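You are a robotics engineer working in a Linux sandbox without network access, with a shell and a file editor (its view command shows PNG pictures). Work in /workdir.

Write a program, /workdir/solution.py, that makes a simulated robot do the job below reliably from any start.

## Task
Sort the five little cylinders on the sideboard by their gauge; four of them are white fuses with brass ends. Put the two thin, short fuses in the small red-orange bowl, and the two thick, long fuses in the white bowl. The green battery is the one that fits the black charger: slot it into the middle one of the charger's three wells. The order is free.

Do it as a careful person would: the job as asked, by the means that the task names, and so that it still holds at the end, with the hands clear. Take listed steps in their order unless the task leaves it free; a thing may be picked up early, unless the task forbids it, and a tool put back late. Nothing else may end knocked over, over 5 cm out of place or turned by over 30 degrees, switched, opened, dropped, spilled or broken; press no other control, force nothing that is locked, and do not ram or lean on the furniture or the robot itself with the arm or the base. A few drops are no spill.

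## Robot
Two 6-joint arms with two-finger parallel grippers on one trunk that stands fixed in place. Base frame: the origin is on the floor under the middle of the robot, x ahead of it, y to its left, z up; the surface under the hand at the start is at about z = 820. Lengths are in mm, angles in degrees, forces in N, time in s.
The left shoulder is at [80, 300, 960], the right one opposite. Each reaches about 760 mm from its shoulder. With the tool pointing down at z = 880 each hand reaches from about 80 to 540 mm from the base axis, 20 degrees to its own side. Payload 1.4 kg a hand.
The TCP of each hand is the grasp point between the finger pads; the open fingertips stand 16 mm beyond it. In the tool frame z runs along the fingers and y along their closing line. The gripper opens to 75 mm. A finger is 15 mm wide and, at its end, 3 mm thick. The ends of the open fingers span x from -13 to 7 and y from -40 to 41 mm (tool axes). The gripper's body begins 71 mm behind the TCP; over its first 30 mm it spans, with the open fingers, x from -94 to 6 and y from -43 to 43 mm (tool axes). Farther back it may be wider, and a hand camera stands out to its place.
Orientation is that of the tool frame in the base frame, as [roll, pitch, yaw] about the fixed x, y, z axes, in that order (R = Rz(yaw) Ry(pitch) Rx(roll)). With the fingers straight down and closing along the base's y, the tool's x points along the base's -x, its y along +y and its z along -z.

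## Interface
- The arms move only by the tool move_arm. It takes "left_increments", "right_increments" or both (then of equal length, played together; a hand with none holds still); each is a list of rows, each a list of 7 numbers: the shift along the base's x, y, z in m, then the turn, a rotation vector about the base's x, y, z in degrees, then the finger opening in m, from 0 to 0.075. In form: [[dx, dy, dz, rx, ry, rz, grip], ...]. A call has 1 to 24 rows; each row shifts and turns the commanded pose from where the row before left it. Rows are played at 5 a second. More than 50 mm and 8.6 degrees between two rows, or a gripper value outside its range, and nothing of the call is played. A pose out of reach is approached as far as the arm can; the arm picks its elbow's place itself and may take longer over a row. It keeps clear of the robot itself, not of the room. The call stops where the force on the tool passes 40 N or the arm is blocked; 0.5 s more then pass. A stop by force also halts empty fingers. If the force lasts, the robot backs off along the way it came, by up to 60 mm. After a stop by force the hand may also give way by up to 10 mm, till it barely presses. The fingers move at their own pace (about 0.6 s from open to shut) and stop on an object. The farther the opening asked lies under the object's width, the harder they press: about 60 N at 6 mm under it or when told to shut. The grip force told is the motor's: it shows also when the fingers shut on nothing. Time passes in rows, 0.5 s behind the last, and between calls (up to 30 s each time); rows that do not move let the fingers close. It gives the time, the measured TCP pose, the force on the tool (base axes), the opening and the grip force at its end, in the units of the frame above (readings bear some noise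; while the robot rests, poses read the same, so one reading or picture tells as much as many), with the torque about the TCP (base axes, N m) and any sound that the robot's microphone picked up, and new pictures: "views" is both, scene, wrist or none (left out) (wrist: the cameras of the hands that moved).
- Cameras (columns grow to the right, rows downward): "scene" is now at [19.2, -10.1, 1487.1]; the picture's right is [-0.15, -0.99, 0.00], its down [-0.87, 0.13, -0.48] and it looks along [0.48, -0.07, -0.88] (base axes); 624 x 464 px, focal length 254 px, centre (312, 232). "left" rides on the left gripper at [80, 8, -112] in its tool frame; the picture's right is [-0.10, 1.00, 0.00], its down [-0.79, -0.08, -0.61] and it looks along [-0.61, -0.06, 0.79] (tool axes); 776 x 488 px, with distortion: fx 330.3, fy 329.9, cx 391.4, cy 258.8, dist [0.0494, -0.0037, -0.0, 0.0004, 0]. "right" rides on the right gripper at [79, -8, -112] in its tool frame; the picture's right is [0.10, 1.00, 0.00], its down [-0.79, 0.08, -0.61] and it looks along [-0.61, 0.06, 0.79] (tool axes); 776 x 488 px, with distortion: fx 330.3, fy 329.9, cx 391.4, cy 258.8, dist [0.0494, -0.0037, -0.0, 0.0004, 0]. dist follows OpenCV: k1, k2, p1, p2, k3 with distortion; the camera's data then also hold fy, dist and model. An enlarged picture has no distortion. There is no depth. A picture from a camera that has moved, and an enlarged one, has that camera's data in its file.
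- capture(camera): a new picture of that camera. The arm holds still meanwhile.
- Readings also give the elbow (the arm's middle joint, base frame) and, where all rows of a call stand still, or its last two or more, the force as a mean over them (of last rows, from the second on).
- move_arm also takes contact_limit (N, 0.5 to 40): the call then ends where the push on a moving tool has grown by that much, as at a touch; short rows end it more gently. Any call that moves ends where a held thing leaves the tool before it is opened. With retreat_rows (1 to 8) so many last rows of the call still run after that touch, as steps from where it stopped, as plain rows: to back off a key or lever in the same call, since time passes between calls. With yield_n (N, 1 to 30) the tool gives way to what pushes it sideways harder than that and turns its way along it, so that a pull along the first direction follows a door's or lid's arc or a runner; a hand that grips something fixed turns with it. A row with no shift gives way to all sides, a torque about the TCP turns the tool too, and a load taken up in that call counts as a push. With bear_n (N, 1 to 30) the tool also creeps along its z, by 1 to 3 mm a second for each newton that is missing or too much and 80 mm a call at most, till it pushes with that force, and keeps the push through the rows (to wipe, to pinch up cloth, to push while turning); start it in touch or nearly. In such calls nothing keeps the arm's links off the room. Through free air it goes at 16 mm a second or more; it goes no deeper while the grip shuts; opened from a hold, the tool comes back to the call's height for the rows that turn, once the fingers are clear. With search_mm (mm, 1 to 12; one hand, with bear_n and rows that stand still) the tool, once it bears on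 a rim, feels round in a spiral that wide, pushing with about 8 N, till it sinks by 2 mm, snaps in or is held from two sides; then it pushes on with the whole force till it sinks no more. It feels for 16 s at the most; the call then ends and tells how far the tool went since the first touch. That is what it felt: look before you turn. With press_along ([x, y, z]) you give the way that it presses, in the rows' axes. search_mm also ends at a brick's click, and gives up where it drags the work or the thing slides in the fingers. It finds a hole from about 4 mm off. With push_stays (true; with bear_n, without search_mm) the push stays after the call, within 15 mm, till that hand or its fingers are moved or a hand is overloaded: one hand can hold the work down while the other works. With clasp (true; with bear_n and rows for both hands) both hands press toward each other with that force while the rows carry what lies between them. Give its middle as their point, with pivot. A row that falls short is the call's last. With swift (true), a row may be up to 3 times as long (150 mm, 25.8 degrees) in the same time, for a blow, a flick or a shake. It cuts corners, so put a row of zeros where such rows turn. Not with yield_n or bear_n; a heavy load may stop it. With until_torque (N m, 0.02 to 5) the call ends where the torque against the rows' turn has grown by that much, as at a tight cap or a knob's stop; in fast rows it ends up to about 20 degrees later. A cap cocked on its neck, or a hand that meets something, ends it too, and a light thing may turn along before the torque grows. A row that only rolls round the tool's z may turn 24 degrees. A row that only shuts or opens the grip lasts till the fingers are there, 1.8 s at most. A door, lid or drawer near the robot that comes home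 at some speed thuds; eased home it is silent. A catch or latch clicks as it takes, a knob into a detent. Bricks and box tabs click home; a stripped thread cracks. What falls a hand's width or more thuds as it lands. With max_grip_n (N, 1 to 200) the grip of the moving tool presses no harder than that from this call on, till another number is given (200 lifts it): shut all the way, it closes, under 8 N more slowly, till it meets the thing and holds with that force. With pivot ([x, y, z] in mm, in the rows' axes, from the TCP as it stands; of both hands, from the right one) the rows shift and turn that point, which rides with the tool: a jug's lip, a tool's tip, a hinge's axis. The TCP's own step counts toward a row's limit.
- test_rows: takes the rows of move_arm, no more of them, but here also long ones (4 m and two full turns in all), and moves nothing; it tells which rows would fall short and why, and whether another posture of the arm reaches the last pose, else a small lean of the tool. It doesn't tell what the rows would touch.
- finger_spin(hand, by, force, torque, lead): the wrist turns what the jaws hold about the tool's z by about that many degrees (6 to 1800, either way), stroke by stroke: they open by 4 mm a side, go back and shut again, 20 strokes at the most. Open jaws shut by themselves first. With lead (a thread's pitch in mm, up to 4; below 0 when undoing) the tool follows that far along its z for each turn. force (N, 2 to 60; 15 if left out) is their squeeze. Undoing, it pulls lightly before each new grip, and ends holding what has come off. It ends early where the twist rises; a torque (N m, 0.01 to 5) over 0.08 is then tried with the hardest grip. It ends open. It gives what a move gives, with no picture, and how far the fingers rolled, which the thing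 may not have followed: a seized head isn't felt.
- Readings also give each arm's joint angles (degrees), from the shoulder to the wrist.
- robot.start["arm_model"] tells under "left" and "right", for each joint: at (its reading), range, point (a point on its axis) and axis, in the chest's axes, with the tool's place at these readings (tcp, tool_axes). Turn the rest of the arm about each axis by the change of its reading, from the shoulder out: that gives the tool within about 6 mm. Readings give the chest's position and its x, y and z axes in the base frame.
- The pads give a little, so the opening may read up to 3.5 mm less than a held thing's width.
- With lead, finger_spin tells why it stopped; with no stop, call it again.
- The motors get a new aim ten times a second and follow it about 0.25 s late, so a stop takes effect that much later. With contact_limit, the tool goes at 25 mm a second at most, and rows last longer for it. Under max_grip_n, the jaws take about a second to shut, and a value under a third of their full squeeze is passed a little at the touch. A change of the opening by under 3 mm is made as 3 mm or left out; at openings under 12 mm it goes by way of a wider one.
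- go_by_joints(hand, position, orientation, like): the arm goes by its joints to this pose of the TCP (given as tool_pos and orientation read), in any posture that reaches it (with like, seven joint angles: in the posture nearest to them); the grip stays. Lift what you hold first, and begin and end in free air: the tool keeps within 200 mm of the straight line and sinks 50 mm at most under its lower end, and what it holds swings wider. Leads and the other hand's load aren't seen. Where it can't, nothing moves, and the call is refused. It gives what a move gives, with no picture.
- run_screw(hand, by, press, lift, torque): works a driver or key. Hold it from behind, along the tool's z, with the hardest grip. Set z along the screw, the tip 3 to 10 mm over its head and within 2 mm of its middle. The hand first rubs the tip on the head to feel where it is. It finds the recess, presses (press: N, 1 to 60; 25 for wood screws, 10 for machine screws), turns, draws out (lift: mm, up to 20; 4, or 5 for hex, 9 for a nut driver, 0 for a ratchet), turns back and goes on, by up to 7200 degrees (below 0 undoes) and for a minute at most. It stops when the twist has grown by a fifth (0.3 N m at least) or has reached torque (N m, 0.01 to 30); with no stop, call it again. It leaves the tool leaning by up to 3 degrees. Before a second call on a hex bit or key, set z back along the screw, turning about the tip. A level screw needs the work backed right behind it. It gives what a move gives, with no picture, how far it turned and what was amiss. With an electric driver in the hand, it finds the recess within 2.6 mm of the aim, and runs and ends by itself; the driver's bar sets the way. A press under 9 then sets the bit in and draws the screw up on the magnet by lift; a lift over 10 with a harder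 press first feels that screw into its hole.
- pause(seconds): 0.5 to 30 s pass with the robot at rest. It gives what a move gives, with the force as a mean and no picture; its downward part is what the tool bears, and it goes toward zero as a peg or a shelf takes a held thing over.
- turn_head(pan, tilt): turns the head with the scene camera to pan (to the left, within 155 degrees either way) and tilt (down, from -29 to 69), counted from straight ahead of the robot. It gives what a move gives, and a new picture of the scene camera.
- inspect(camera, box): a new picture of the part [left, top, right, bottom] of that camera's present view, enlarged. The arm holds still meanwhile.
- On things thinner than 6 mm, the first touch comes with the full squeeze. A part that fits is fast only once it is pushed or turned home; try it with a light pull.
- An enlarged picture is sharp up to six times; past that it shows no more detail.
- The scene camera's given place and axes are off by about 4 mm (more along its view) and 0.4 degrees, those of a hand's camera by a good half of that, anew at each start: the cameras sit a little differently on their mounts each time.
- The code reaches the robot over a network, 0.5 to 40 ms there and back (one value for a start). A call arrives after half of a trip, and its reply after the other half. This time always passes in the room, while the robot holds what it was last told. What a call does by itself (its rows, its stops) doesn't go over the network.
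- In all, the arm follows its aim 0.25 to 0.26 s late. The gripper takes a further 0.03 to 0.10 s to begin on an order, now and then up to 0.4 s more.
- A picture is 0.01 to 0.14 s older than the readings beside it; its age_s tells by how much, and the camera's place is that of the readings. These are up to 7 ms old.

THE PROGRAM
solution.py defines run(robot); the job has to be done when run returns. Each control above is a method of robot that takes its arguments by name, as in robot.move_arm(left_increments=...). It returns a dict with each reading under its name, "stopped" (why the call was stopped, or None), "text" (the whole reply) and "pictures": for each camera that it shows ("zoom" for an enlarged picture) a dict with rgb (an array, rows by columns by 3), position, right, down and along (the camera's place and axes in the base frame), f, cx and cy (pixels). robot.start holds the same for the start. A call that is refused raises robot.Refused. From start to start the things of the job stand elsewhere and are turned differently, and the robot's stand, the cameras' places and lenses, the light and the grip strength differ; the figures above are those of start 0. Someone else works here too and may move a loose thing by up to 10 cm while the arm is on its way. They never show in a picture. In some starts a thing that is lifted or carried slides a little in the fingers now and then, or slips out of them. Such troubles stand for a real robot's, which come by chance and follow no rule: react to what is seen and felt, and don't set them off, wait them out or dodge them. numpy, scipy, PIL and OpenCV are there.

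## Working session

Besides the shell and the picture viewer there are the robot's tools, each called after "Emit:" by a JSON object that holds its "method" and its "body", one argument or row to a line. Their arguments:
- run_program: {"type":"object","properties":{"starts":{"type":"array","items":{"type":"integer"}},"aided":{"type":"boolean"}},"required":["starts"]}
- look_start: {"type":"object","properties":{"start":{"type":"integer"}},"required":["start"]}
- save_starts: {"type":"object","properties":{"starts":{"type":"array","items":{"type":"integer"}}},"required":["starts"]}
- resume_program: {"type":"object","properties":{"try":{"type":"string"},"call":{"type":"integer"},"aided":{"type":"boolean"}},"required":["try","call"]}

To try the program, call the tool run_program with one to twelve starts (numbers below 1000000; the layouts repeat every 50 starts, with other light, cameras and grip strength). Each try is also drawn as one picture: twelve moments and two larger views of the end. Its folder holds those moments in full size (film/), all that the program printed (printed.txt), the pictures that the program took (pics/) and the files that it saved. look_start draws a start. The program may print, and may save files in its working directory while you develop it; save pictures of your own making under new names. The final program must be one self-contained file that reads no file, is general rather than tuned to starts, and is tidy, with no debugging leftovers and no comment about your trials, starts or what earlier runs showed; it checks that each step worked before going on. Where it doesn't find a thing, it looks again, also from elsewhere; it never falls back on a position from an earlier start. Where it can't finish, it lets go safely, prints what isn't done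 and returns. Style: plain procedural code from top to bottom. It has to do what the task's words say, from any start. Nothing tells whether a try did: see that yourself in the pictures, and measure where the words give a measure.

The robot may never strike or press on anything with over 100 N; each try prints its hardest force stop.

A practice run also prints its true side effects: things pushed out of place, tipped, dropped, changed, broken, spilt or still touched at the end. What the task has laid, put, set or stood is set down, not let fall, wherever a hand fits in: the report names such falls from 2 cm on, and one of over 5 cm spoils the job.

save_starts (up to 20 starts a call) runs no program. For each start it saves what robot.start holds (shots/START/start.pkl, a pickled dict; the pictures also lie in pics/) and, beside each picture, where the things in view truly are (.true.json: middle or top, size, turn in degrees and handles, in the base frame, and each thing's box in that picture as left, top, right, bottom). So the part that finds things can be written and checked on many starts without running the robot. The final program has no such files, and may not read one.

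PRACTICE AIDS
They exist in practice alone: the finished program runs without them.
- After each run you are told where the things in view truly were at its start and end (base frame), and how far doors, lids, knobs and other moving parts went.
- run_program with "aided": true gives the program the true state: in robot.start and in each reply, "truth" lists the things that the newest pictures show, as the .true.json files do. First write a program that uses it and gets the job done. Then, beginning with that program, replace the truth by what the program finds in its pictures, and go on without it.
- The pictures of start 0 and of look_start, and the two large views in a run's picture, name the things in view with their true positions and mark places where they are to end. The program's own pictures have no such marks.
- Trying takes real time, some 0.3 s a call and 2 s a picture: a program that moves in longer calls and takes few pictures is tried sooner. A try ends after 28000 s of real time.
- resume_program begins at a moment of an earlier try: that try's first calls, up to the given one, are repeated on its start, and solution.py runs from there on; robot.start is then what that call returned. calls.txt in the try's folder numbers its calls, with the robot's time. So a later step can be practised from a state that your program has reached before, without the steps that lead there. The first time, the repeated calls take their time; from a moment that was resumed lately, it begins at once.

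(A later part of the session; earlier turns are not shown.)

Emit:
{"method": "run_program", "body": {
  "starts": [21,22,23,24,25,26,27,28,29,14],
  "aided": true
}}

```text
start 21: the program ran to its end; ended at 395 s after 222 calls; force stops 0; side effects: none; picture: runs/015_start21/film.png
truly, at the start (base frame, mm): 30 A cartridge fuse middle [439.0, -3.0, 827.0], turned 49.0 degrees; salsa bowl middle [466.0, -240.0, 842.0], turned 129.0 degrees; 30 A cartridge fuse middle [482.0, 115.0, 827.0], turned -128.0 degrees; 60 A cartridge fuse middle [456.0, -59.0, 830.0], turned -101.0 degrees; soup bowl middle [475.0, 290.0, 852.0], turned 158.0 degrees; 60 A cartridge fuse middle [575.0, 137.0, 830.0], turned 126.0 degrees; rechargeable battery middle [373.0, -145.0, 845.0], turned 23.0 degrees; charger well 2 top [600.0, 20.0, 832.0], turned -90.0 degrees; key card middle [440.0, 530.0, 821.0], turned 102.0 degrees; router middle [680.0, -280.0, 905.0], turned -90.0 degrees; games drawer middle [496.0, -90.0, 713.0], slid to 0.0 (shut 0.0, open 312.0); sideboard top drawer middle [487.0, 417.0, 652.0], slid to 0.0 (shut 0.0, open 312.0); mosquito vaporiser middle [630.0, 240.0, 835.0], turned -90.0 degrees; charger switch middle [562.0, 0.0, 863.0], slid to 0.0 (shut 0.0, open 14.0); safe door middle [470.0, -640.0, 942.0], turned to 0.0 degrees (shut 0.0, open 100.0); bedding drawer middle [495.0, -607.0, 713.0], slid to 0.0 (shut 0.0, open 312.0)
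truly, at the end (base frame, mm): 30 A cartridge fuse middle [469.0, -245.0, 834.0], turned 97.0 degrees; salsa bowl middle [470.0, -243.0, 842.0], turned 127.0 degrees; 30 A cartridge fuse middle [488.0, -243.0, 848.0], turned -159.0 degrees; 60 A cartridge fuse middle [476.0, 272.0, 844.0], turned -87.0 degrees; soup bowl middle [475.0, 290.0, 852.0], turned 158.0 degrees; 60 A cartridge fuse middle [475.0, 295.0, 840.0], turned 87.0 degrees; rechargeable battery middle [601.0, 21.0, 857.0], turned 51.0 degrees; charger well 2 top [600.0, 20.0, 832.0], turned -90.0 degrees; safe key 1 middle [459.0, -576.0, 970.0], slid to -0.0 (shut 0.0, open 2.0); safe key 4 middle [459.0, -576.0, 938.0], slid to -0.0 (shut 0.0, open 2.0); key card middle [440.0, 530.0, 821.0], turned 102.0 degrees; safe key 7 middle [459.0, -576.0, 906.0], slid to -0.0 (shut 0.0, open 2.0); safe key 2 middle [459.0, -610.0, 970.0], slid to -0.0 (shut 0.0, open 2.0); safe key C middle [459.0, -576.0, 874.0], slid to -0.0 (shut 0.0, open 2.0); safe key 5 middle [459.0, -610.0, 938.0], slid to -0.0 (shut 0.0, open 2.0); safe key 8 middle [459.0, -610.0, 906.0], slid to -0.0 (shut 0.0, open 2.0)
truly, parts that move: games drawer slides from 0 (shut) to 312 (open) mm: 0 at the start, 0 to 0 on the way, 0 at the end; sideboard top drawer slides from 0 (shut) to 312 (open) mm: 0 at the start, 0 to 0 on the way, 0 at the end; charger switch slides from 0 (shut) to 14 (open) mm: 0 at the start, 0 to 0 on the way, 0 at the end; safe door turns from 0 (shut) to 100 (open) degrees: 0 at the start, 0 to 0 on the way, 0 at the end; bedding drawer slides from 0 (shut) to 312 (open) mm: 0 at the start, 0 to 0 on the way, 0 at the end; torch switch slides from 0 (shut) to 14 (open) mm: 0 at the start, 0 to 0 on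 the way, 0 at the end; vaporiser switch slides from 0 (shut) to 8 (open) mm: -0 at the start, -0 to -0 on the way, -0 at the end; safe key 1 slides from 0 (shut) to 2 (open) mm: -0 at the start, -0 to -0 on the way, -0 at the end
Done: the fuses are in their bowls and the battery is in the middle well.

start 22: the program ran to its end; ended at 442 s after 232 calls; force stops 0; side effects: none; picture: runs/015_start22/film.png
truly, at the start (base frame, mm): 30 A cartridge fuse middle [421.0, -100.0, 827.0], turned 34.0 degrees; salsa bowl middle [561.0, -278.0, 842.0], turned 83.0 degrees; 30 A cartridge fuse middle [494.0, 200.0, 827.0], turned 156.0 degrees; 60 A cartridge fuse middle [544.0, -61.0, 830.0], turned -98.0 degrees; soup bowl middle [503.0, 379.0, 852.0], turned -93.0 degrees; 60 A cartridge fuse middle [428.0, 214.0, 830.0], turned -12.0 degrees; rechargeable battery middle [529.0, -145.0, 845.0], turned -124.0 degrees; charger well 2 top [650.0, 20.0, 832.0], turned -90.0 degrees; vaporiser switch middle [624.0, 240.0, 832.0], slid to -0.0 (shut 0.0, open 8.0); key card middle [490.0, 530.0, 821.0], turned 102.0 degrees; mosquito vaporiser middle [680.0, 240.0, 835.0], turned -90.0 degrees; sideboard top drawer middle [537.0, 417.0, 652.0], slid to 0.0 (shut 0.0, open 312.0); games drawer middle [546.0, -90.0, 713.0], slid to 0.0 (shut 0.0, open 312.0); torch switch middle [656.0, 488.0, 866.0], slid to 0.0 (shut 0.0, open 14.0); router middle [730.0, -280.0, 905.0], turned -90.0 degrees; dynamo torch middle [697.0, 481.0, 840.0], turned -100.0 degrees
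truly, at the end (base frame, mm): 30 A cartridge fuse middle [560.0, -286.0, 834.0], turned -86.0 degrees; salsa bowl middle [561.0, -278.0, 842.0], turned 83.0 degrees; 30 A cartridge fuse middle [558.0, -269.0, 834.0], turned 94.0 degrees; 60 A cartridge fuse middle [498.0, 392.0, 842.0], turned -87.0 degrees; soup bowl middle [503.0, 379.0, 852.0], turned -93.0 degrees; 60 A cartridge fuse middle [505.0, 372.0, 840.0], turned 98.0 degrees; rechargeable battery middle [649.0, 21.0, 857.0], turned -106.0 degrees; charger well 2 top [650.0, 20.0, 832.0], turned -90.0 degrees; key card middle [490.0, 530.0, 821.0], turned 102.0 degrees; safe key 1 middle [509.0, -576.0, 970.0], slid to -0.0 (shut 0.0, open 2.0); safe key 4 middle [509.0, -576.0, 938.0], slid to -0.0 (shut 0.0, open 2.0); safe key 7 middle [509.0, -576.0, 906.0], slid to -0.0 (shut 0.0, open 2.0); safe key C middle [509.0, -576.0, 874.0], slid to -0.0 (shut 0.0, open 2.0); safe key 2 middle [509.0, -610.0, 970.0], slid to -0.0 (shut 0.0, open 2.0); safe key 5 middle [509.0, -610.0, 938.0], slid to -0.0 (shut 0.0, open 2.0); safe key 8 middle [509.0, -610.0, 906.0], slid to -0.0 (shut 0.0, open 2.0)
truly, parts that move: vaporiser switch slides from 0 (shut) to 8 (open) mm: -0 at the start, -0 to -0 on the way, -0 at the end; sideboard top drawer slides from 0 (shut) to 312 (open) mm: 0 at the start, 0 to 0 on the way, 0 at the end; games drawer slides from 0 (shut) to 312 (open) mm: 0 at the start, 0 to 0 on the way, 0 at the end; torch switch slides from 0 (shut) to 14 (open) mm: 0 at the start, 0 to 0 on the way, 0 at the end; safe door turns from 0 (shut) to 100 (open) degrees: 0 at the start, 0 to 0 on the way, 0 at the end; charger switch slides from 0 (shut) to 14 (open) mm: 0 at the start, 0 to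 0 on the way, 0 at the end; bedding drawer slides from 0 (shut) to 312 (open) mm: 0 at the start, 0 to 0 on the way, 0 at the end; safe key 1 slides from 0 (shut) to 2 (open) mm: -0 at the start, -0 to -0 on the way, -0 at the end
Setback: the thick fuse is not where it was.
Done: the fuses are in their bowls and the battery is in the middle well.

start 23: the program ran to its end; ended at 423 s after 226 calls; force stops 0; side effects: 60 A cartridge fuse was let fall 5 cm into its place; picture: runs/015_start23/film.png
truly, at the start (base frame, mm): 30 A cartridge fuse middle [612.0, -94.0, 827.0], turned -24.0 degrees; salsa bowl middle [563.0, -274.0, 842.0], turned 87.0 degrees; 30 A cartridge fuse middle [435.0, 149.0, 827.0], turned -14.0 degrees; 60 A cartridge fuse middle [542.0, -34.0, 830.0], turned 45.0 degrees; soup bowl middle [488.0, 273.0, 852.0], turned 14.0 degrees; 60 A cartridge fuse middle [563.0, 82.0, 830.0], turned 158.0 degrees; rechargeable battery middle [414.0, -157.0, 845.0], turned -158.0 degrees; charger well 2 top [650.0, 20.0, 832.0], turned -90.0 degrees; key card middle [490.0, 530.0, 821.0], turned 102.0 degrees; mosquito vaporiser middle [680.0, 240.0, 835.0], turned -90.0 degrees; sideboard top drawer middle [537.0, 417.0, 652.0], slid to 0.0 (shut 0.0, open 312.0); games drawer middle [546.0, -90.0, 713.0], slid to 0.0 (shut 0.0, open 312.0); router middle [730.0, -280.0, 905.0], turned -90.0 degrees; charger switch middle [612.0, 0.0, 863.0], slid to 0.0 (shut 0.0, open 14.0); safe door middle [520.0, -640.0, 942.0], turned to 0.0 degrees (shut 0.0, open 100.0); battery charger middle [640.0, 20.0, 838.0], turned -90.0 degrees
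truly, at the end (base frame, mm): 30 A cartridge fuse middle [564.0, -288.0, 834.0], turned -86.0 degrees; salsa bowl middle [563.0, -274.0, 842.0], turned 87.0 degrees; 30 A cartridge fuse middle [558.0, -271.0, 834.0], turned -91.0 degrees; 60 A cartridge fuse middle [522.0, 360.0, 839.0], turned 105.0 degrees; soup bowl middle [521.0, 360.0, 852.0], turned 14.0 degrees; 60 A cartridge fuse middle [530.0, 342.0, 845.0], turned -86.0 degrees; rechargeable battery middle [650.0, 21.0, 857.0], turned -130.0 degrees; charger well 2 top [650.0, 20.0, 832.0], turned -90.0 degrees; key card middle [490.0, 530.0, 821.0], turned 102.0 degrees; safe key 1 middle [509.0, -576.0, 970.0], slid to -0.0 (shut 0.0, open 2.0); safe key 4 middle [509.0, -576.0, 938.0], slid to -0.0 (shut 0.0, open 2.0); safe key 7 middle [509.0, -576.0, 906.0], slid to -0.0 (shut 0.0, open 2.0); safe key 2 middle [509.0, -610.0, 970.0], slid to -0.0 (shut 0.0, open 2.0); safe key C middle [509.0, -576.0, 874.0], slid to -0.0 (shut 0.0, open 2.0); safe key 5 middle [509.0, -610.0, 938.0], slid to -0.0 (shut 0.0, open 2.0); safe key 8 middle [509.0, -610.0, 906.0], slid to -0.0 (shut 0.0, open 2.0)
truly, parts that move: sideboard top drawer slides from 0 (shut) to 312 (open) mm: 0 at the start, 0 to 0 on the way, 0 at the end; games drawer slides from 0 (shut) to 312 (open) mm: 0 at the start, 0 to 0 on the way, 0 at the end; charger switch slides from 0 (shut) to 14 (open) mm: 0 at the start, 0 to 0 on the way, 0 at the end; safe door turns from 0 (shut) to 100 (open) degrees: 0 at the start, 0 to 0 on the way, 0 at the end; bedding drawer slides from 0 (shut) to 312 (open) mm: 0 at the start, 0 to 0 on the way, 0 at the end; vaporiser switch slides from 0 (shut) to 8 (open) mm: -0 at the start, -0 to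 -0 on the way, -0 at the end; safe key 1 slides from 0 (shut) to 2 (open) mm: -0 at the start, -0 to -0 on the way, -0 at the end; safe key 4 slides from 0 (shut) to 2 (open) mm: -0 at the start, -0 to -0 on the way, -0 at the end
Setback: the thick fuse is not in the fingers.
Done: the fuses are in their bowls and the battery is in the middle well.

start 24: the program ran to its end; ended at 414 s after 234 calls; force stops 0; side effects: none; picture: runs/015_start24/film.png
truly, at the start (base frame, mm): 30 A cartridge fuse middle [388.0, -182.0, 827.0], turned 99.0 degrees; salsa bowl middle [409.0, -286.0, 842.0], turned 71.0 degrees; 30 A cartridge fuse middle [442.0, -5.0, 827.0], turned 164.0 degrees; 60 A cartridge fuse middle [515.0, -154.0, 830.0], turned -26.0 degrees; soup bowl middle [457.0, 169.0, 852.0], turned -82.0 degrees; 60 A cartridge fuse middle [515.0, -40.0, 830.0], turned -10.0 degrees; rechargeable battery middle [373.0, -35.0, 845.0], turned -128.0 degrees; charger well 2 top [600.0, -30.0, 832.0], turned -90.0 degrees; key card middle [440.0, 480.0, 821.0], turned 102.0 degrees; games drawer middle [496.0, -140.0, 713.0], slid to 0.0 (shut 0.0, open 312.0); sideboard top drawer middle [487.0, 367.0, 652.0], slid to 0.0 (shut 0.0, open 312.0); mosquito vaporiser middle [630.0, 190.0, 835.0], turned -90.0 degrees; router middle [680.0, -330.0, 905.0], turned -90.0 degrees; dynamo torch middle [647.0, 431.0, 840.0], turned -100.0 degrees; charger switch middle [562.0, -50.0, 863.0], slid to 0.0 (shut 0.0, open 14.0); battery charger middle [590.0, -30.0, 838.0], turned -90.0 degrees
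truly, at the end (base frame, mm): 30 A cartridge fuse middle [406.0, -278.0, 834.0], turned 95.0 degrees; salsa bowl middle [409.0, -286.0, 842.0], turned 71.0 degrees; 30 A cartridge fuse middle [414.0, -298.0, 834.0], turned 112.0 degrees; 60 A cartridge fuse middle [432.0, 75.0, 840.0], turned -47.0 degrees; soup bowl middle [430.0, 78.0, 852.0], turned -75.0 degrees; 60 A cartridge fuse middle [417.0, 89.0, 843.0], turned -48.0 degrees; rechargeable battery middle [597.0, -29.0, 857.0], turned -115.0 degrees; charger well 2 top [598.0, -29.0, 832.0], turned -89.0 degrees; key card middle [440.0, 480.0, 821.0], turned 102.0 degrees; safe key 1 middle [459.0, -626.0, 970.0], slid to -0.0 (shut 0.0, open 2.0); safe key 4 middle [459.0, -626.0, 938.0], slid to -0.0 (shut 0.0, open 2.0); safe key 7 middle [459.0, -626.0, 906.0], slid to -0.0 (shut 0.0, open 2.0); safe key C middle [459.0, -626.0, 874.0], slid to -0.0 (shut 0.0, open 2.0); safe key 5 middle [459.0, -660.0, 938.0], slid to -0.0 (shut 0.0, open 2.0); safe key 8 middle [459.0, -660.0, 906.0], slid to -0.0 (shut 0.0, open 2.0); safe key 0 middle [459.0, -660.0, 874.0], slid to -0.0 (shut 0.0, open 2.0)
truly, parts that move: games drawer slides from 0 (shut) to 312 (open) mm: 0 at the start, 0 to 0 on the way, 0 at the end; sideboard top drawer slides from 0 (shut) to 312 (open) mm: 0 at the start, 0 to 0 on the way, 0 at the end; charger switch slides from 0 (shut) to 14 (open) mm: 0 at the start, 0 to 0 on the way, 0 at the end; safe door turns from 0 (shut) to 100 (open) degrees: 0 at the start, 0 to 0 on the way, 0 at the end; bedding drawer slides from 0 (shut) to 312 (open) mm: 0 at the start, 0 to 0 on the way, 0 at the end; torch switch slides from 0 (shut) to 14 (open) mm: 0 at the start, 0 to 0 on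 the way, 0 at the end; vaporiser switch slides from 0 (shut) to 8 (open) mm: -0 at the start, -0 to -0 on the way, -0 at the end; safe key 1 slides from 0 (shut) to 2 (open) mm: -0 at the start, -0 to -0 on the way, -0 at the end
Done: the fuses are in their bowls and the battery is in the middle well.

start 25: the program ran to its end; ended at 435 s after 227 calls; force stops 0; side effects: none; picture: runs/015_start25/film.png
truly, at the start (base frame, mm): 30 A cartridge fuse middle [378.0, -170.0, 827.0], turned -73.0 degrees; salsa bowl middle [480.0, -232.0, 842.0], turned -20.0 degrees; 30 A cartridge fuse middle [498.0, -42.0, 827.0], turned 42.0 degrees; 60 A cartridge fuse middle [538.0, -115.0, 830.0], turned 113.0 degrees; soup bowl middle [459.0, 368.0, 852.0], turned 112.0 degrees; 60 A cartridge fuse middle [426.0, 147.0, 830.0], turned -73.0 degrees; rechargeable battery middle [387.0, 40.0, 845.0], turned -140.0 degrees; charger well 2 top [600.0, 20.0, 832.0], turned -90.0 degrees; key card middle [440.0, 530.0, 821.0], turned 102.0 degrees; router middle [680.0, -280.0, 905.0], turned -90.0 degrees; router switch middle [677.0, -330.0, 869.0], slid to 14.0 (shut 0.0, open 14.0); games drawer middle [496.0, -90.0, 713.0], slid to 0.0 (shut 0.0, open 312.0); sideboard top drawer middle [487.0, 417.0, 652.0], slid to 0.0 (shut 0.0, open 312.0); mosquito vaporiser middle [630.0, 240.0, 835.0], turned -90.0 degrees; charger switch middle [562.0, 0.0, 863.0], slid to 0.0 (shut 0.0, open 14.0); torch switch middle [606.0, 488.0, 866.0], slid to 0.0 (shut 0.0, open 14.0)
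truly, at the end (base frame, mm): 30 A cartridge fuse middle [481.0, -242.0, 834.0], turned 98.0 degrees; salsa bowl middle [480.0, -232.0, 842.0], turned -20.0 degrees; 30 A cartridge fuse middle [479.0, -221.0, 834.0], turned 99.0 degrees; 60 A cartridge fuse middle [456.0, 382.0, 843.0], turned -77.0 degrees; soup bowl middle [459.0, 368.0, 852.0], turned 112.0 degrees; 60 A cartridge fuse middle [460.0, 363.0, 840.0], turned -77.0 degrees; rechargeable battery middle [600.0, 20.0, 857.0], turned -155.0 degrees; charger well 2 top [600.0, 20.0, 832.0], turned -90.0 degrees; key card middle [440.0, 530.0, 821.0], turned 102.0 degrees; safe key 1 middle [459.0, -576.0, 970.0], slid to -0.0 (shut 0.0, open 2.0); safe key 4 middle [459.0, -576.0, 938.0], slid to -0.0 (shut 0.0, open 2.0); safe key 7 middle [459.0, -576.0, 906.0], slid to -0.0 (shut 0.0, open 2.0); safe key 2 middle [459.0, -610.0, 970.0], slid to -0.0 (shut 0.0, open 2.0); safe key C middle [459.0, -576.0, 874.0], slid to -0.0 (shut 0.0, open 2.0); safe key 5 middle [459.0, -610.0, 938.0], slid to -0.0 (shut 0.0, open 2.0); safe key 8 middle [459.0, -610.0, 906.0], slid to -0.0 (shut 0.0, open 2.0)
truly, parts that move: router switch slides from 0 (shut) to 14 (open) mm: 14 at the start, 14 to 14 on the way, 14 at the end; games drawer slides from 0 (shut) to 312 (open) mm: 0 at the start, 0 to 0 on the way, 0 at the end; sideboard top drawer slides from 0 (shut) to 312 (open) mm: 0 at the start, 0 to 0 on the way, 0 at the end; charger switch slides from 0 (shut) to 14 (open) mm: 0 at the start, 0 to 0 on the way, 0 at the end; torch switch slides from 0 (shut) to 14 (open) mm: 0 at the start, 0 to 0 on the way, 0 at the end; safe door turns from 0 (shut) to 100 (open) degrees: 0 at the start, 0 to 0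 on the way, 0 at the end; bedding drawer slides from 0 (shut) to 312 (open) mm: 0 at the start, 0 to 0 on the way, 0 at the end; safe knob turns from 0 (shut) to 80 (open) degrees: 0 at the start, 0 to 0 on the way, 0 at the end
Done: the fuses are in their bowls and the battery is in the middle well.

start 26: the program ran to its end; ended at 384 s after 214 calls; force stops 0; side effects: none; picture: runs/015_start26/film.png
truly, at the start (base frame, mm): 30 A cartridge fuse middle [460.0, -131.0, 827.0], turned -63.0 degrees; salsa bowl middle [478.0, -245.0, 842.0], turned 142.0 degrees; 30 A cartridge fuse middle [384.0, 180.0, 827.0], turned -175.0 degrees; 60 A cartridge fuse middle [455.0, -23.0, 830.0], turned 95.0 degrees; soup bowl middle [451.0, 356.0, 852.0], turned 40.0 degrees; 60 A cartridge fuse middle [481.0, 194.0, 830.0], turned 91.0 degrees; rechargeable battery middle [519.0, -41.0, 845.0], turned -69.0 degrees; charger well 2 top [600.0, 20.0, 832.0], turned -90.0 degrees; key card middle [440.0, 530.0, 821.0], turned 102.0 degrees; router middle [680.0, -280.0, 905.0], turned -90.0 degrees; router switch middle [677.0, -330.0, 869.0], slid to 14.0 (shut 0.0, open 14.0); vaporiser switch middle [574.0, 240.0, 832.0], slid to -0.0 (shut 0.0, open 8.0); games drawer middle [496.0, -90.0, 713.0], slid to 0.0 (shut 0.0, open 312.0); sideboard top drawer middle [487.0, 417.0, 652.0], slid to 0.0 (shut 0.0, open 312.0); mosquito vaporiser middle [630.0, 240.0, 835.0], turned -90.0 degrees; charger switch middle [562.0, 0.0, 863.0], slid to 0.0 (shut 0.0, open 14.0)
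truly, at the end (base frame, mm): 30 A cartridge fuse middle [477.0, -248.0, 834.0], turned -83.0 degrees; salsa bowl middle [478.0, -245.0, 842.0], turned 142.0 degrees; 30 A cartridge fuse middle [476.0, -234.0, 834.0], turned 97.0 degrees; 60 A cartridge fuse middle [446.0, 374.0, 844.0], turned 101.0 degrees; soup bowl middle [451.0, 356.0, 852.0], turned 40.0 degrees; 60 A cartridge fuse middle [451.0, 351.0, 840.0], turned 107.0 degrees; rechargeable battery middle [599.0, 21.0, 857.0], turned -68.0 degrees; charger well 2 top [600.0, 20.0, 832.0], turned -90.0 degrees; safe key 1 middle [459.0, -576.0, 970.0], slid to -0.0 (shut 0.0, open 2.0); key card middle [440.0, 530.0, 821.0], turned 102.0 degrees; safe key 4 middle [459.0, -576.0, 938.0], slid to -0.0 (shut 0.0, open 2.0); safe key 7 middle [459.0, -576.0, 906.0], slid to -0.0 (shut 0.0, open 2.0); safe key 2 middle [459.0, -610.0, 970.0], slid to -0.0 (shut 0.0, open 2.0); safe key C middle [459.0, -576.0, 874.0], slid to -0.0 (shut 0.0, open 2.0); safe key 5 middle [459.0, -610.0, 938.0], slid to -0.0 (shut 0.0, open 2.0); safe key 8 middle [459.0, -610.0, 906.0], slid to -0.0 (shut 0.0, open 2.0)
truly, parts that move: router switch slides from 0 (shut) to 14 (open) mm: 14 at the start, 14 to 14 on the way, 14 at the end; vaporiser switch slides from 0 (shut) to 8 (open) mm: -0 at the start, -0 to -0 on the way, -0 at the end; games drawer slides from 0 (shut) to 312 (open) mm: 0 at the start, 0 to 0 on the way, 0 at the end; sideboard top drawer slides from 0 (shut) to 312 (open) mm: 0 at the start, 0 to 0 on the way, 0 at the end; charger switch slides from 0 (shut) to 14 (open) mm: 0 at the start, 0 to 0 on the way, 0 at the end; safe door turns from 0 (shut) to 100 (open) degrees: 0 at the start,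 0 to 0 on the way, 0 at the end; bedding drawer slides from 0 (shut) to 312 (open) mm: 0 at the start, 0 to 0 on the way, 0 at the end; torch switch slides from 0 (shut) to 14 (open) mm: 0 at the start, 0 to 0 on the way, 0 at the end
Done: the fuses are in their bowls and the battery is in the middle well.

start 27: the program ran to its end; ended at 453 s after 250 calls; force stops 0; side effects: none; picture: runs/015_start27/film.png
truly, at the start (base frame, mm): 30 A cartridge fuse middle [516.0, -212.0, 827.0], turned 168.0 degrees; salsa bowl middle [637.0, -224.0, 842.0], turned -4.0 degrees; 30 A cartridge fuse middle [467.0, 33.0, 827.0], turned -131.0 degrees; 60 A cartridge fuse middle [636.0, -87.0, 830.0], turned -7.0 degrees; soup bowl middle [575.0, 313.0, 852.0], turned 28.0 degrees; 60 A cartridge fuse middle [591.0, 66.0, 830.0], turned 168.0 degrees; rechargeable battery middle [549.0, -47.0, 845.0], turned 68.0 degrees; charger well 2 top [700.0, 20.0, 832.0], turned -90.0 degrees; key card middle [540.0, 530.0, 821.0], turned 102.0 degrees; sideboard top drawer middle [587.0, 417.0, 652.0], slid to 0.0 (shut 0.0, open 312.0); games drawer middle [596.0, -90.0, 713.0], slid to 0.0 (shut 0.0, open 312.0); mosquito vaporiser middle [730.0, 240.0, 835.0], turned -90.0 degrees; torch switch middle [706.0, 488.0, 866.0], slid to 0.0 (shut 0.0, open 14.0); router middle [780.0, -280.0, 905.0], turned -90.0 degrees; safe door middle [570.0, -640.0, 942.0], turned to 0.0 degrees (shut 0.0, open 100.0); dynamo torch middle [747.0, 481.0, 840.0], turned -100.0 degrees
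truly, at the end (base frame, mm): 30 A cartridge fuse middle [635.0, -210.0, 834.0], turned 97.0 degrees; salsa bowl middle [637.0, -224.0, 842.0], turned -4.0 degrees; 30 A cartridge fuse middle [639.0, -238.0, 834.0], turned -84.0 degrees; 60 A cartridge fuse middle [576.0, 295.0, 844.0], turned -90.0 degrees; soup bowl middle [575.0, 313.0, 852.0], turned 28.0 degrees; 60 A cartridge fuse middle [574.0, 315.0, 839.0], turned -90.0 degrees; rechargeable battery middle [700.0, 21.0, 857.0], turned 78.0 degrees; charger well 2 top [700.0, 20.0, 832.0], turned -90.0 degrees; safe key 1 middle [559.0, -576.0, 970.0], slid to -0.0 (shut 0.0, open 2.0); safe key 4 middle [559.0, -576.0, 938.0], slid to -0.0 (shut 0.0, open 2.0); key card middle [540.0, 530.0, 821.0], turned 102.0 degrees; safe key 7 middle [559.0, -576.0, 906.0], slid to -0.0 (shut 0.0, open 2.0); safe key 2 middle [559.0, -610.0, 970.0], slid to -0.0 (shut 0.0, open 2.0); safe key C middle [559.0, -576.0, 874.0], slid to -0.0 (shut 0.0, open 2.0); safe key 5 middle [559.0, -610.0, 938.0], slid to -0.0 (shut 0.0, open 2.0); safe key 8 middle [559.0, -610.0, 906.0], slid to -0.0 (shut 0.0, open 2.0)
truly, parts that move: sideboard top drawer slides from 0 (shut) to 312 (open) mm: 0 at the start, 0 to 0 on the way, 0 at the end; games drawer slides from 0 (shut) to 312 (open) mm: 0 at the start, 0 to 0 on the way, 0 at the end; torch switch slides from 0 (shut) to 14 (open) mm: 0 at the start, 0 to 0 on the way, 0 at the end; safe door turns from 0 (shut) to 100 (open) degrees: 0 at the start, 0 to 0 on the way, 0 at the end; charger switch slides from 0 (shut) to 14 (open) mm: 0 at the start, 0 to 0 on the way, 0 at the end; bedding drawer slides from 0 (shut) to 312 (open) mm: 0 at the start, 0 to 0 on the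 way, 0 at the end; vaporiser switch slides from 0 (shut) to 8 (open) mm: -0 at the start, -0 to -0 on the way, -0 at the end; safe key 1 slides from 0 (shut) to 2 (open) mm: -0 at the start, -0 to -0 on the way, -0 at the end
Done: the fuses are in their bowls and the battery is in the middle well.

start 28: the program ran to its end; ended at 417 s after 227 calls; force stops 0; side effects: none; picture: runs/015_start28/film.png
truly, at the start (base frame, mm): 30 A cartridge fuse middle [448.0, -182.0, 827.0], turned -38.0 degrees; salsa bowl middle [584.0, -250.0, 842.0], turned 92.0 degrees; 30 A cartridge fuse middle [447.0, -50.0, 827.0], turned 110.0 degrees; 60 A cartridge fuse middle [548.0, -40.0, 830.0], turned -103.0 degrees; soup bowl middle [480.0, 221.0, 852.0], turned -24.0 degrees; 60 A cartridge fuse middle [465.0, 104.0, 830.0], turned -93.0 degrees; rechargeable battery middle [528.0, -95.0, 845.0], turned 83.0 degrees; charger well 2 top [650.0, -30.0, 832.0], turned -90.0 degrees; key card middle [490.0, 480.0, 821.0], turned 102.0 degrees; games drawer middle [546.0, -140.0, 713.0], slid to 0.0 (shut 0.0, open 312.0); sideboard top drawer middle [537.0, 367.0, 652.0], slid to 0.0 (shut 0.0, open 312.0); mosquito vaporiser middle [680.0, 190.0, 835.0], turned -90.0 degrees; router middle [730.0, -330.0, 905.0], turned -90.0 degrees; charger switch middle [612.0, -50.0, 863.0], slid to 0.0 (shut 0.0, open 14.0); router switch middle [727.0, -380.0, 869.0], slid to 14.0 (shut 0.0, open 14.0); battery charger middle [640.0, -30.0, 838.0], turned -90.0 degrees
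truly, at the end (base frame, mm): 30 A cartridge fuse middle [583.0, -260.0, 834.0], turned -85.0 degrees; salsa bowl middle [584.0, -250.0, 842.0], turned 92.0 degrees; 30 A cartridge fuse middle [582.0, -238.0, 834.0], turned -88.0 degrees; 60 A cartridge fuse middle [481.0, 234.0, 842.0], turned -100.0 degrees; soup bowl middle [480.0, 221.0, 852.0], turned -24.0 degrees; 60 A cartridge fuse middle [479.0, 213.0, 840.0], turned -99.0 degrees; rechargeable battery middle [650.0, -29.0, 857.0], turned 93.0 degrees; charger well 2 top [650.0, -30.0, 832.0], turned -90.0 degrees; key card middle [490.0, 480.0, 821.0], turned 102.0 degrees; safe key 1 middle [509.0, -626.0, 970.0], slid to -0.0 (shut 0.0, open 2.0); safe key 4 middle [509.0, -626.0, 938.0], slid to -0.0 (shut 0.0, open 2.0); safe key 7 middle [509.0, -626.0, 906.0], slid to -0.0 (shut 0.0, open 2.0); safe key C middle [509.0, -626.0, 874.0], slid to -0.0 (shut 0.0, open 2.0); safe key 2 middle [509.0, -660.0, 970.0], slid to -0.0 (shut 0.0, open 2.0); safe key 5 middle [509.0, -660.0, 938.0], slid to -0.0 (shut 0.0, open 2.0); safe key 8 middle [509.0, -660.0, 906.0], slid to -0.0 (shut 0.0, open 2.0)
truly, parts that move: games drawer slides from 0 (shut) to 312 (open) mm: 0 at the start, 0 to 0 on the way, 0 at the end; sideboard top drawer slides from 0 (shut) to 312 (open) mm: 0 at the start, 0 to 0 on the way, 0 at the end; charger switch slides from 0 (shut) to 14 (open) mm: 0 at the start, 0 to 0 on the way, -0 at the end; router switch slides from 0 (shut) to 14 (open) mm: 14 at the start, 14 to 14 on the way, 14 at the end; safe door turns from 0 (shut) to 100 (open) degrees: 0 at the start, 0 to 0 on the way, 0 at the end; bedding drawer slides from 0 (shut) to 312 (open) mm: 0 at the start,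 0 to 0 on the way, 0 at the end; torch switch slides from 0 (shut) to 14 (open) mm: 0 at the start, 0 to 0 on the way, 0 at the end; vaporiser switch slides from 0 (shut) to 8 (open) mm: -0 at the start, -0 to -0 on the way, -0 at the end
Setback: the thin fuse is not where it was.
Done: the fuses are in their bowls and the battery is in the middle well.

start 29: the program ran to its end; ended at 402 s after 220 calls; force stops 0; side effects: none; picture: runs/015_start29/film.png
truly, at the start (base frame, mm): 30 A cartridge fuse middle [371.0, -247.0, 827.0], turned -2.0 degrees; salsa bowl middle [516.0, -235.0, 842.0], turned 99.0 degrees; 30 A cartridge fuse middle [376.0, 73.0, 827.0], turned -4.0 degrees; 60 A cartridge fuse middle [550.0, -84.0, 830.0], turned -132.0 degrees; soup bowl middle [447.0, 352.0, 852.0], turned 153.0 degrees; 60 A cartridge fuse middle [465.0, -4.0, 830.0], turned 140.0 degrees; rechargeable battery middle [476.0, -83.0, 845.0], turned -1.0 degrees; charger well 2 top [600.0, 20.0, 832.0], turned -90.0 degrees; key card middle [440.0, 530.0, 821.0], turned 102.0 degrees; router middle [680.0, -280.0, 905.0], turned -90.0 degrees; router switch middle [677.0, -330.0, 869.0], slid to 14.0 (shut 0.0, open 14.0); games drawer middle [496.0, -90.0, 713.0], slid to 0.0 (shut 0.0, open 312.0); sideboard top drawer middle [487.0, 417.0, 652.0], slid to 0.0 (shut 0.0, open 312.0); mosquito vaporiser middle [630.0, 240.0, 835.0], turned -90.0 degrees; charger switch middle [562.0, 0.0, 863.0], slid to 0.0 (shut 0.0, open 14.0); torch switch middle [606.0, 488.0, 866.0], slid to 0.0 (shut 0.0, open 14.0)
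truly, at the end (base frame, mm): 30 A cartridge fuse middle [513.0, -224.0, 834.0], turned 99.0 degrees; salsa bowl middle [516.0, -235.0, 842.0], turned 99.0 degrees; 30 A cartridge fuse middle [517.0, -246.0, 834.0], turned -80.0 degrees; 60 A cartridge fuse middle [446.0, 335.0, 843.0], turned -84.0 degrees; soup bowl middle [447.0, 352.0, 852.0], turned 153.0 degrees; 60 A cartridge fuse middle [445.0, 355.0, 839.0], turned -85.0 degrees; rechargeable battery middle [600.0, 20.0, 857.0], turned 16.0 degrees; charger well 2 top [600.0, 20.0, 832.0], turned -90.0 degrees; safe key 1 middle [459.0, -576.0, 970.0], slid to -0.0 (shut 0.0, open 2.0); key card middle [440.0, 530.0, 821.0], turned 102.0 degrees; safe key 4 middle [459.0, -576.0, 938.0], slid to -0.0 (shut 0.0, open 2.0); safe key 7 middle [459.0, -576.0, 906.0], slid to -0.0 (shut 0.0, open 2.0); safe key 2 middle [459.0, -610.0, 970.0], slid to -0.0 (shut 0.0, open 2.0); safe key C middle [459.0, -576.0, 874.0], slid to -0.0 (shut 0.0, open 2.0); safe key 5 middle [459.0, -610.0, 938.0], slid to -0.0 (shut 0.0, open 2.0); safe key 8 middle [459.0, -610.0, 906.0], slid to -0.0 (shut 0.0, open 2.0)
truly, parts that move: router switch slides from 0 (shut) to 14 (open) mm: 14 at the start, 14 to 14 on the way, 14 at the end; games drawer slides from 0 (shut) to 312 (open) mm: 0 at the start, 0 to 0 on the way, 0 at the end; sideboard top drawer slides from 0 (shut) to 312 (open) mm: 0 at the start, 0 to 0 on the way, 0 at the end; charger switch slides from 0 (shut) to 14 (open) mm: 0 at the start, 0 to 0 on the way, 0 at the end; torch switch slides from 0 (shut) to 14 (open) mm: 0 at the start, 0 to 0 on the way, 0 at the end; safe door turns from 0 (shut) to 100 (open) degrees: 0 at the start, 0 to 0 on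 the way, 0 at the end; bedding drawer slides from 0 (shut) to 312 (open) mm: 0 at the start, 0 to 0 on the way, 0 at the end; vaporiser switch slides from 0 (shut) to 8 (open) mm: -0 at the start, -0 to -0 on the way, -0 at the end
Done: the fuses are in their bowls and the battery is in the middle well.

start 14: the program ran to its end; ended at 463 s after 255 calls; force stops 0; side effects: none; picture: runs/015_start14/film.png
truly, at the start (base frame, mm): 30 A cartridge fuse middle [515.0, -207.0, 827.0], turned 69.0 degrees; salsa bowl middle [581.0, -338.0, 842.0], turned 29.0 degrees; 30 A cartridge fuse middle [573.0, -90.0, 827.0], turned -90.0 degrees; 60 A cartridge fuse middle [624.0, -149.0, 830.0], turned 87.0 degrees; soup bowl middle [539.0, 303.0, 852.0], turned 13.0 degrees; 60 A cartridge fuse middle [480.0, 133.0, 830.0], turned 3.0 degrees; rechargeable battery middle [460.0, -167.0, 845.0], turned 151.0 degrees; charger well 2 top [700.0, -30.0, 832.0], turned -90.0 degrees; key card middle [540.0, 480.0, 821.0], turned 102.0 degrees; vaporiser switch middle [674.0, 190.0, 832.0], slid to -0.0 (shut 0.0, open 8.0); sideboard top drawer middle [587.0, 367.0, 652.0], slid to 0.0 (shut 0.0, open 312.0); games drawer middle [596.0, -140.0, 713.0], slid to 0.0 (shut 0.0, open 312.0); mosquito vaporiser middle [730.0, 190.0, 835.0], turned -90.0 degrees; charger switch middle [662.0, -50.0, 863.0], slid to 0.0 (shut 0.0, open 14.0); dynamo torch middle [747.0, 431.0, 840.0], turned -100.0 degrees; router middle [780.0, -330.0, 905.0], turned -90.0 degrees
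truly, at the end (base frame, mm): 30 A cartridge fuse middle [577.0, -331.0, 834.0], turned 89.0 degrees; salsa bowl middle [581.0, -338.0, 842.0], turned 29.0 degrees; 30 A cartridge fuse middle [578.0, -352.0, 834.0], turned -98.0 degrees; 60 A cartridge fuse middle [537.0, 318.0, 843.0], turned 92.0 degrees; soup bowl middle [539.0, 303.0, 852.0], turned 13.0 degrees; 60 A cartridge fuse middle [538.0, 298.0, 840.0], turned 93.0 degrees; rechargeable battery middle [698.0, -30.0, 857.0], turned 111.0 degrees; charger well 2 top [700.0, -30.0, 832.0], turned -90.0 degrees; key card middle [540.0, 480.0, 821.0], turned 102.0 degrees; safe key 1 middle [559.0, -626.0, 970.0], slid to -0.0 (shut 0.0, open 2.0); safe key 4 middle [559.0, -626.0, 938.0], slid to -0.0 (shut 0.0, open 2.0); safe key 7 middle [559.0, -626.0, 906.0], slid to -0.0 (shut 0.0, open 2.0); safe key C middle [559.0, -626.0, 874.0], slid to -0.0 (shut 0.0, open 2.0); safe key 2 middle [559.0, -660.0, 970.0], slid to -0.0 (shut 0.0, open 2.0); safe key 5 middle [559.0, -660.0, 938.0], slid to -0.0 (shut 0.0, open 2.0); safe key 8 middle [559.0, -660.0, 906.0], slid to -0.0 (shut 0.0, open 2.0)
truly, parts that move: vaporiser switch slides from 0 (shut) to 8 (open) mm: -0 at the start, -0 to -0 on the way, -0 at the end; sideboard top drawer slides from 0 (shut) to 312 (open) mm: 0 at the start, 0 to 0 on the way, 0 at the end; games drawer slides from 0 (shut) to 312 (open) mm: 0 at the start, 0 to 0 on the way, 0 at the end; charger switch slides from 0 (shut) to 14 (open) mm: 0 at the start, 0 to 0 on the way, 0 at the end; safe door turns from 0 (shut) to 100 (open) degrees: 0 at the start, 0 to 0 on the way, 0 at the end; safe key 3 slides from 0 (shut) to 2 (open) mm: -0 at the start, -0 to -0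 on the way, -0 at the end; bedding drawer slides from 0 (shut) to 312 (open) mm: 0 at the start, 0 to 0 on the way, 0 at the end; safe key 1 slides from 0 (shut) to 2 (open) mm: -0 at the start, -0 to -0 on the way, -0 at the end
Done: the fuses are in their bowls and the battery is in the middle well.
```

```bash
cd /workdir && grep -n -B22 -A8 "TROUBLE in [a-z_]* the thick fuse is not in" runs/015_start23/out.txt | cut -c1-240; echo; grep -n "choose" runs/015_start21/out.txt | cut -c1-260
```

```text
96-175  find_in_hand <thin [2.0 -0.00 12.0] [0.82 -0.00 -0.57] >
97-175  find_again <red [565.3 -278.2 819.4] [0.00 -0.00 1.00] 0.99> d [5.4 -3.2 -0.61]
98-175  tubes_in (<thin [-3.0 1.5 14.0] [1.00 0.00 0.00] 0.68>)
99-175 >set_down <thin [565.9 -293.9 841.1] [-1.00 -0.04 -0.00] > [0.58 -0.12 -0.81]
100-177  centre_over [2.0 -0.59 78.3] [0.32 -0.40 0.16]
101-178  sink (30) [2.3 0.19 33.5] [-0.04 -0.38 -0.36] lead [-0.82 -2.3 -5.0] F [3.9 -0.10 2.9]
102-179  sink (8) [-0.06 -0.76 8.4] [-0.16 0.32 -0.26] lead [-0.76 -1.5 -5.4] F [1.00 0.20 2.1]
103-180  sink (0) [-0.19 -0.57 0.30] [-0.09 -0.08 -0.16] lead [-0.57 -0.94 -5.7] F [1.3 0.70 2.6]
104-185  find_again <red [560.8 -278.2 819.3] [0.00 0.00 1.00] 0.92> d [-4.5 -0.04 -0.13]
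105-185  tubes_in (<thin [-3.0 4.5 14.0] [1.00 0.00 0.00] 0.98> <thin [3.0 -13.5 14.0] [0.99 0.10 0.00] 0.98>)
106-189  survey (<battery [645.0 19.8 857.0] [0.00 0.00 1.00] 1.89> <red [559.5 -275.2 820.0] [0.00 -0.00 1.00] 0.93> <thick [560.1 80.5 830.3] [-0.37 -0.93 -0.00] 0.91> <charger [646.0 18.8 856.0] [1.00 0.00 -0.00] 0.86> <white [516.0 357.
107-189  choose {hand=left thing=<thick [560.1 80.5 830.3] [-0.37 -0.93 -0.00] 0.91> p=[557.4 82.7 842.4] opening=32.50 cost=5.06 pitch=10.00 held=<thick [1.2 0.00 12.5] [0.98 -0.00 -0.17] > put_cost=0.69 relay=None}
108-192  find_again <thick [561.3 78.8 830.0] [-0.38 -0.92 0.00] 0.95> d [1.2 -1.8 -0.30]
109-194  sink (38) [-3.5 0.01 37.9] [0.10 0.87 0.02] lead [6.7 -3.0 4.2] F [-8.9 4.1 -3.4]
110-195  find_again <thick [561.9 79.9 829.5] [-0.38 -0.92 0.00] 0.94> d [0.69 1.1 -0.46]
111-197  centre_over [0.50 -0.84 43.7] [-0.22 -0.19 -0.13]
112-198  sink (22) [-0.24 0.24 25.8] [0.05 -0.11 -0.16] lead [2.9 2.4 -5.3] F [1.9 -1.8 0.90]
113-198  centre_over [-0.24 0.24 25.8] [0.05 -0.11 -0.16]
114-199  sink (8) [1.3 -0.23 12.4] [-0.18 -0.54 -0.08] lead [1.5 2.6 -9.6] F [-0.20 0.10 1.2]
115-200  sink (0) [-0.66 -0.91 -0.58] [0.09 -0.01 -0.07] lead [2.2 3.5 -9.0] F [3.4 -1.5 2.4]
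116-202  pick <thick [0.86 0.00 11.3] [0.98 0.00 -0.17] > 18.50
117-205   STOP stopped in row 16 (left hand): the held thing left the tool; the commanded pose is now the measured one ()
118:205 !! TROUBLE in play the thick fuse is not in the fingers
119-209  survey (<battery [645.0 19.8 857.0] [0.00 0.00 1.00] 1.89> <red [559.5 -275.2 820.0] [0.00 -0.00 1.00] 0.93> <charger [646.0 18.8 856.0] [1.00 0.00 -0.00] 0.87> <white [516.3 357.3 820.0] [-0.00 0.00 1.00] 0.85>)
120-220  survey (<battery [645.0 19.9 857.0] [0.00 0.00 1.00] 1.89> <red [559.3 -275.5 820.0] [0.00 -0.00 1.00] 0.97> <white [516.3 357.4 820.0] [-0.00 0.00 1.00] 0.89> <charger [646.0 18.9 856.0] [1.00 0.01 -0.00] 0.87>)
121-222  find_again <red [560.2 -276.1 819.8] [0.00 0.00 1.00] 0.93> d [0.91 -0.65 -0.20]
122-222  tubes_in (<thin [-3.0 3.0 14.0] [1.00 0.00 0.00] 0.99> <thin [4.5 -13.5 14.0] [0.99 0.10 0.00] 0.98>)
123-225  find_again <white [514.3 358.1 819.3] [-0.00 0.00 1.00] 0.97> d [-2.0 0.70 -0.74]
124-225  tubes_in (<thick [15.0 -18.0 20.5] [0.98 0.21 0.00] 0.99> <thick [1.5 1.5 20.5] [0.98 0.21 0.00] 0.98>)
125-226 cpu 59.92

12: 42  choose {hand=left thing=<battery [359.9 -141.8 845.0] [0.00 0.00 1.00] 0.84> p=[358.0 -139.0 863.0] opening=36.00 cost=2.54 pitch=60.00 held=<battery [13.9 0.00 12.0] [-0.87 0.00 -0.50] > put_cost=2.33 relay=None}
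33: 98  choose {hand=left thing=<thick [559.5 140.7 830.2] [0.81 0.59 -0.00] 0.95> p=[556.4 138.4 838.3] opening=42.50 cost=0.80 pitch=30.00 held=<thick [0.75 -0.00 8.9] [0.87 -0.00 -0.50] > put_cost=0.00 relay=None}
56:128  choose {hand=right thing=<thin [424.8 0.44 827.0] [0.76 -0.65 -0.00] 0.76> p=[424.1 1.1 838.0] opening=36.00 cost=1.71 pitch=10.00 held=<thin [0.94 -0.00 11.0] [0.98 0.00 -0.17] > put_cost=1.71 relay=None}
81:159  choose {hand=left thing=<thick [442.8 -55.5 830.2] [0.98 -0.19 -0.00] 0.69> p=[441.5 -53.1 842.2] opening=42.50 cost=2.14 pitch=15.00 held=<thick [1.5 0.00 12.2] [0.97 -0.00 -0.26] > put_cost=1.00 relay=None}
103:189  choose {hand=left thing=<thin [466.9 118.5 827.0] [0.80 -0.60 -0.00] 0.85> p=[461.9 122.2 836.6] opening=36.00 cost=6.95 pitch=50.00 held=<thin [3.4 -0.00 10.9] [0.64 -0.00 -0.77] > put_cost=5.08 relay=None}
```

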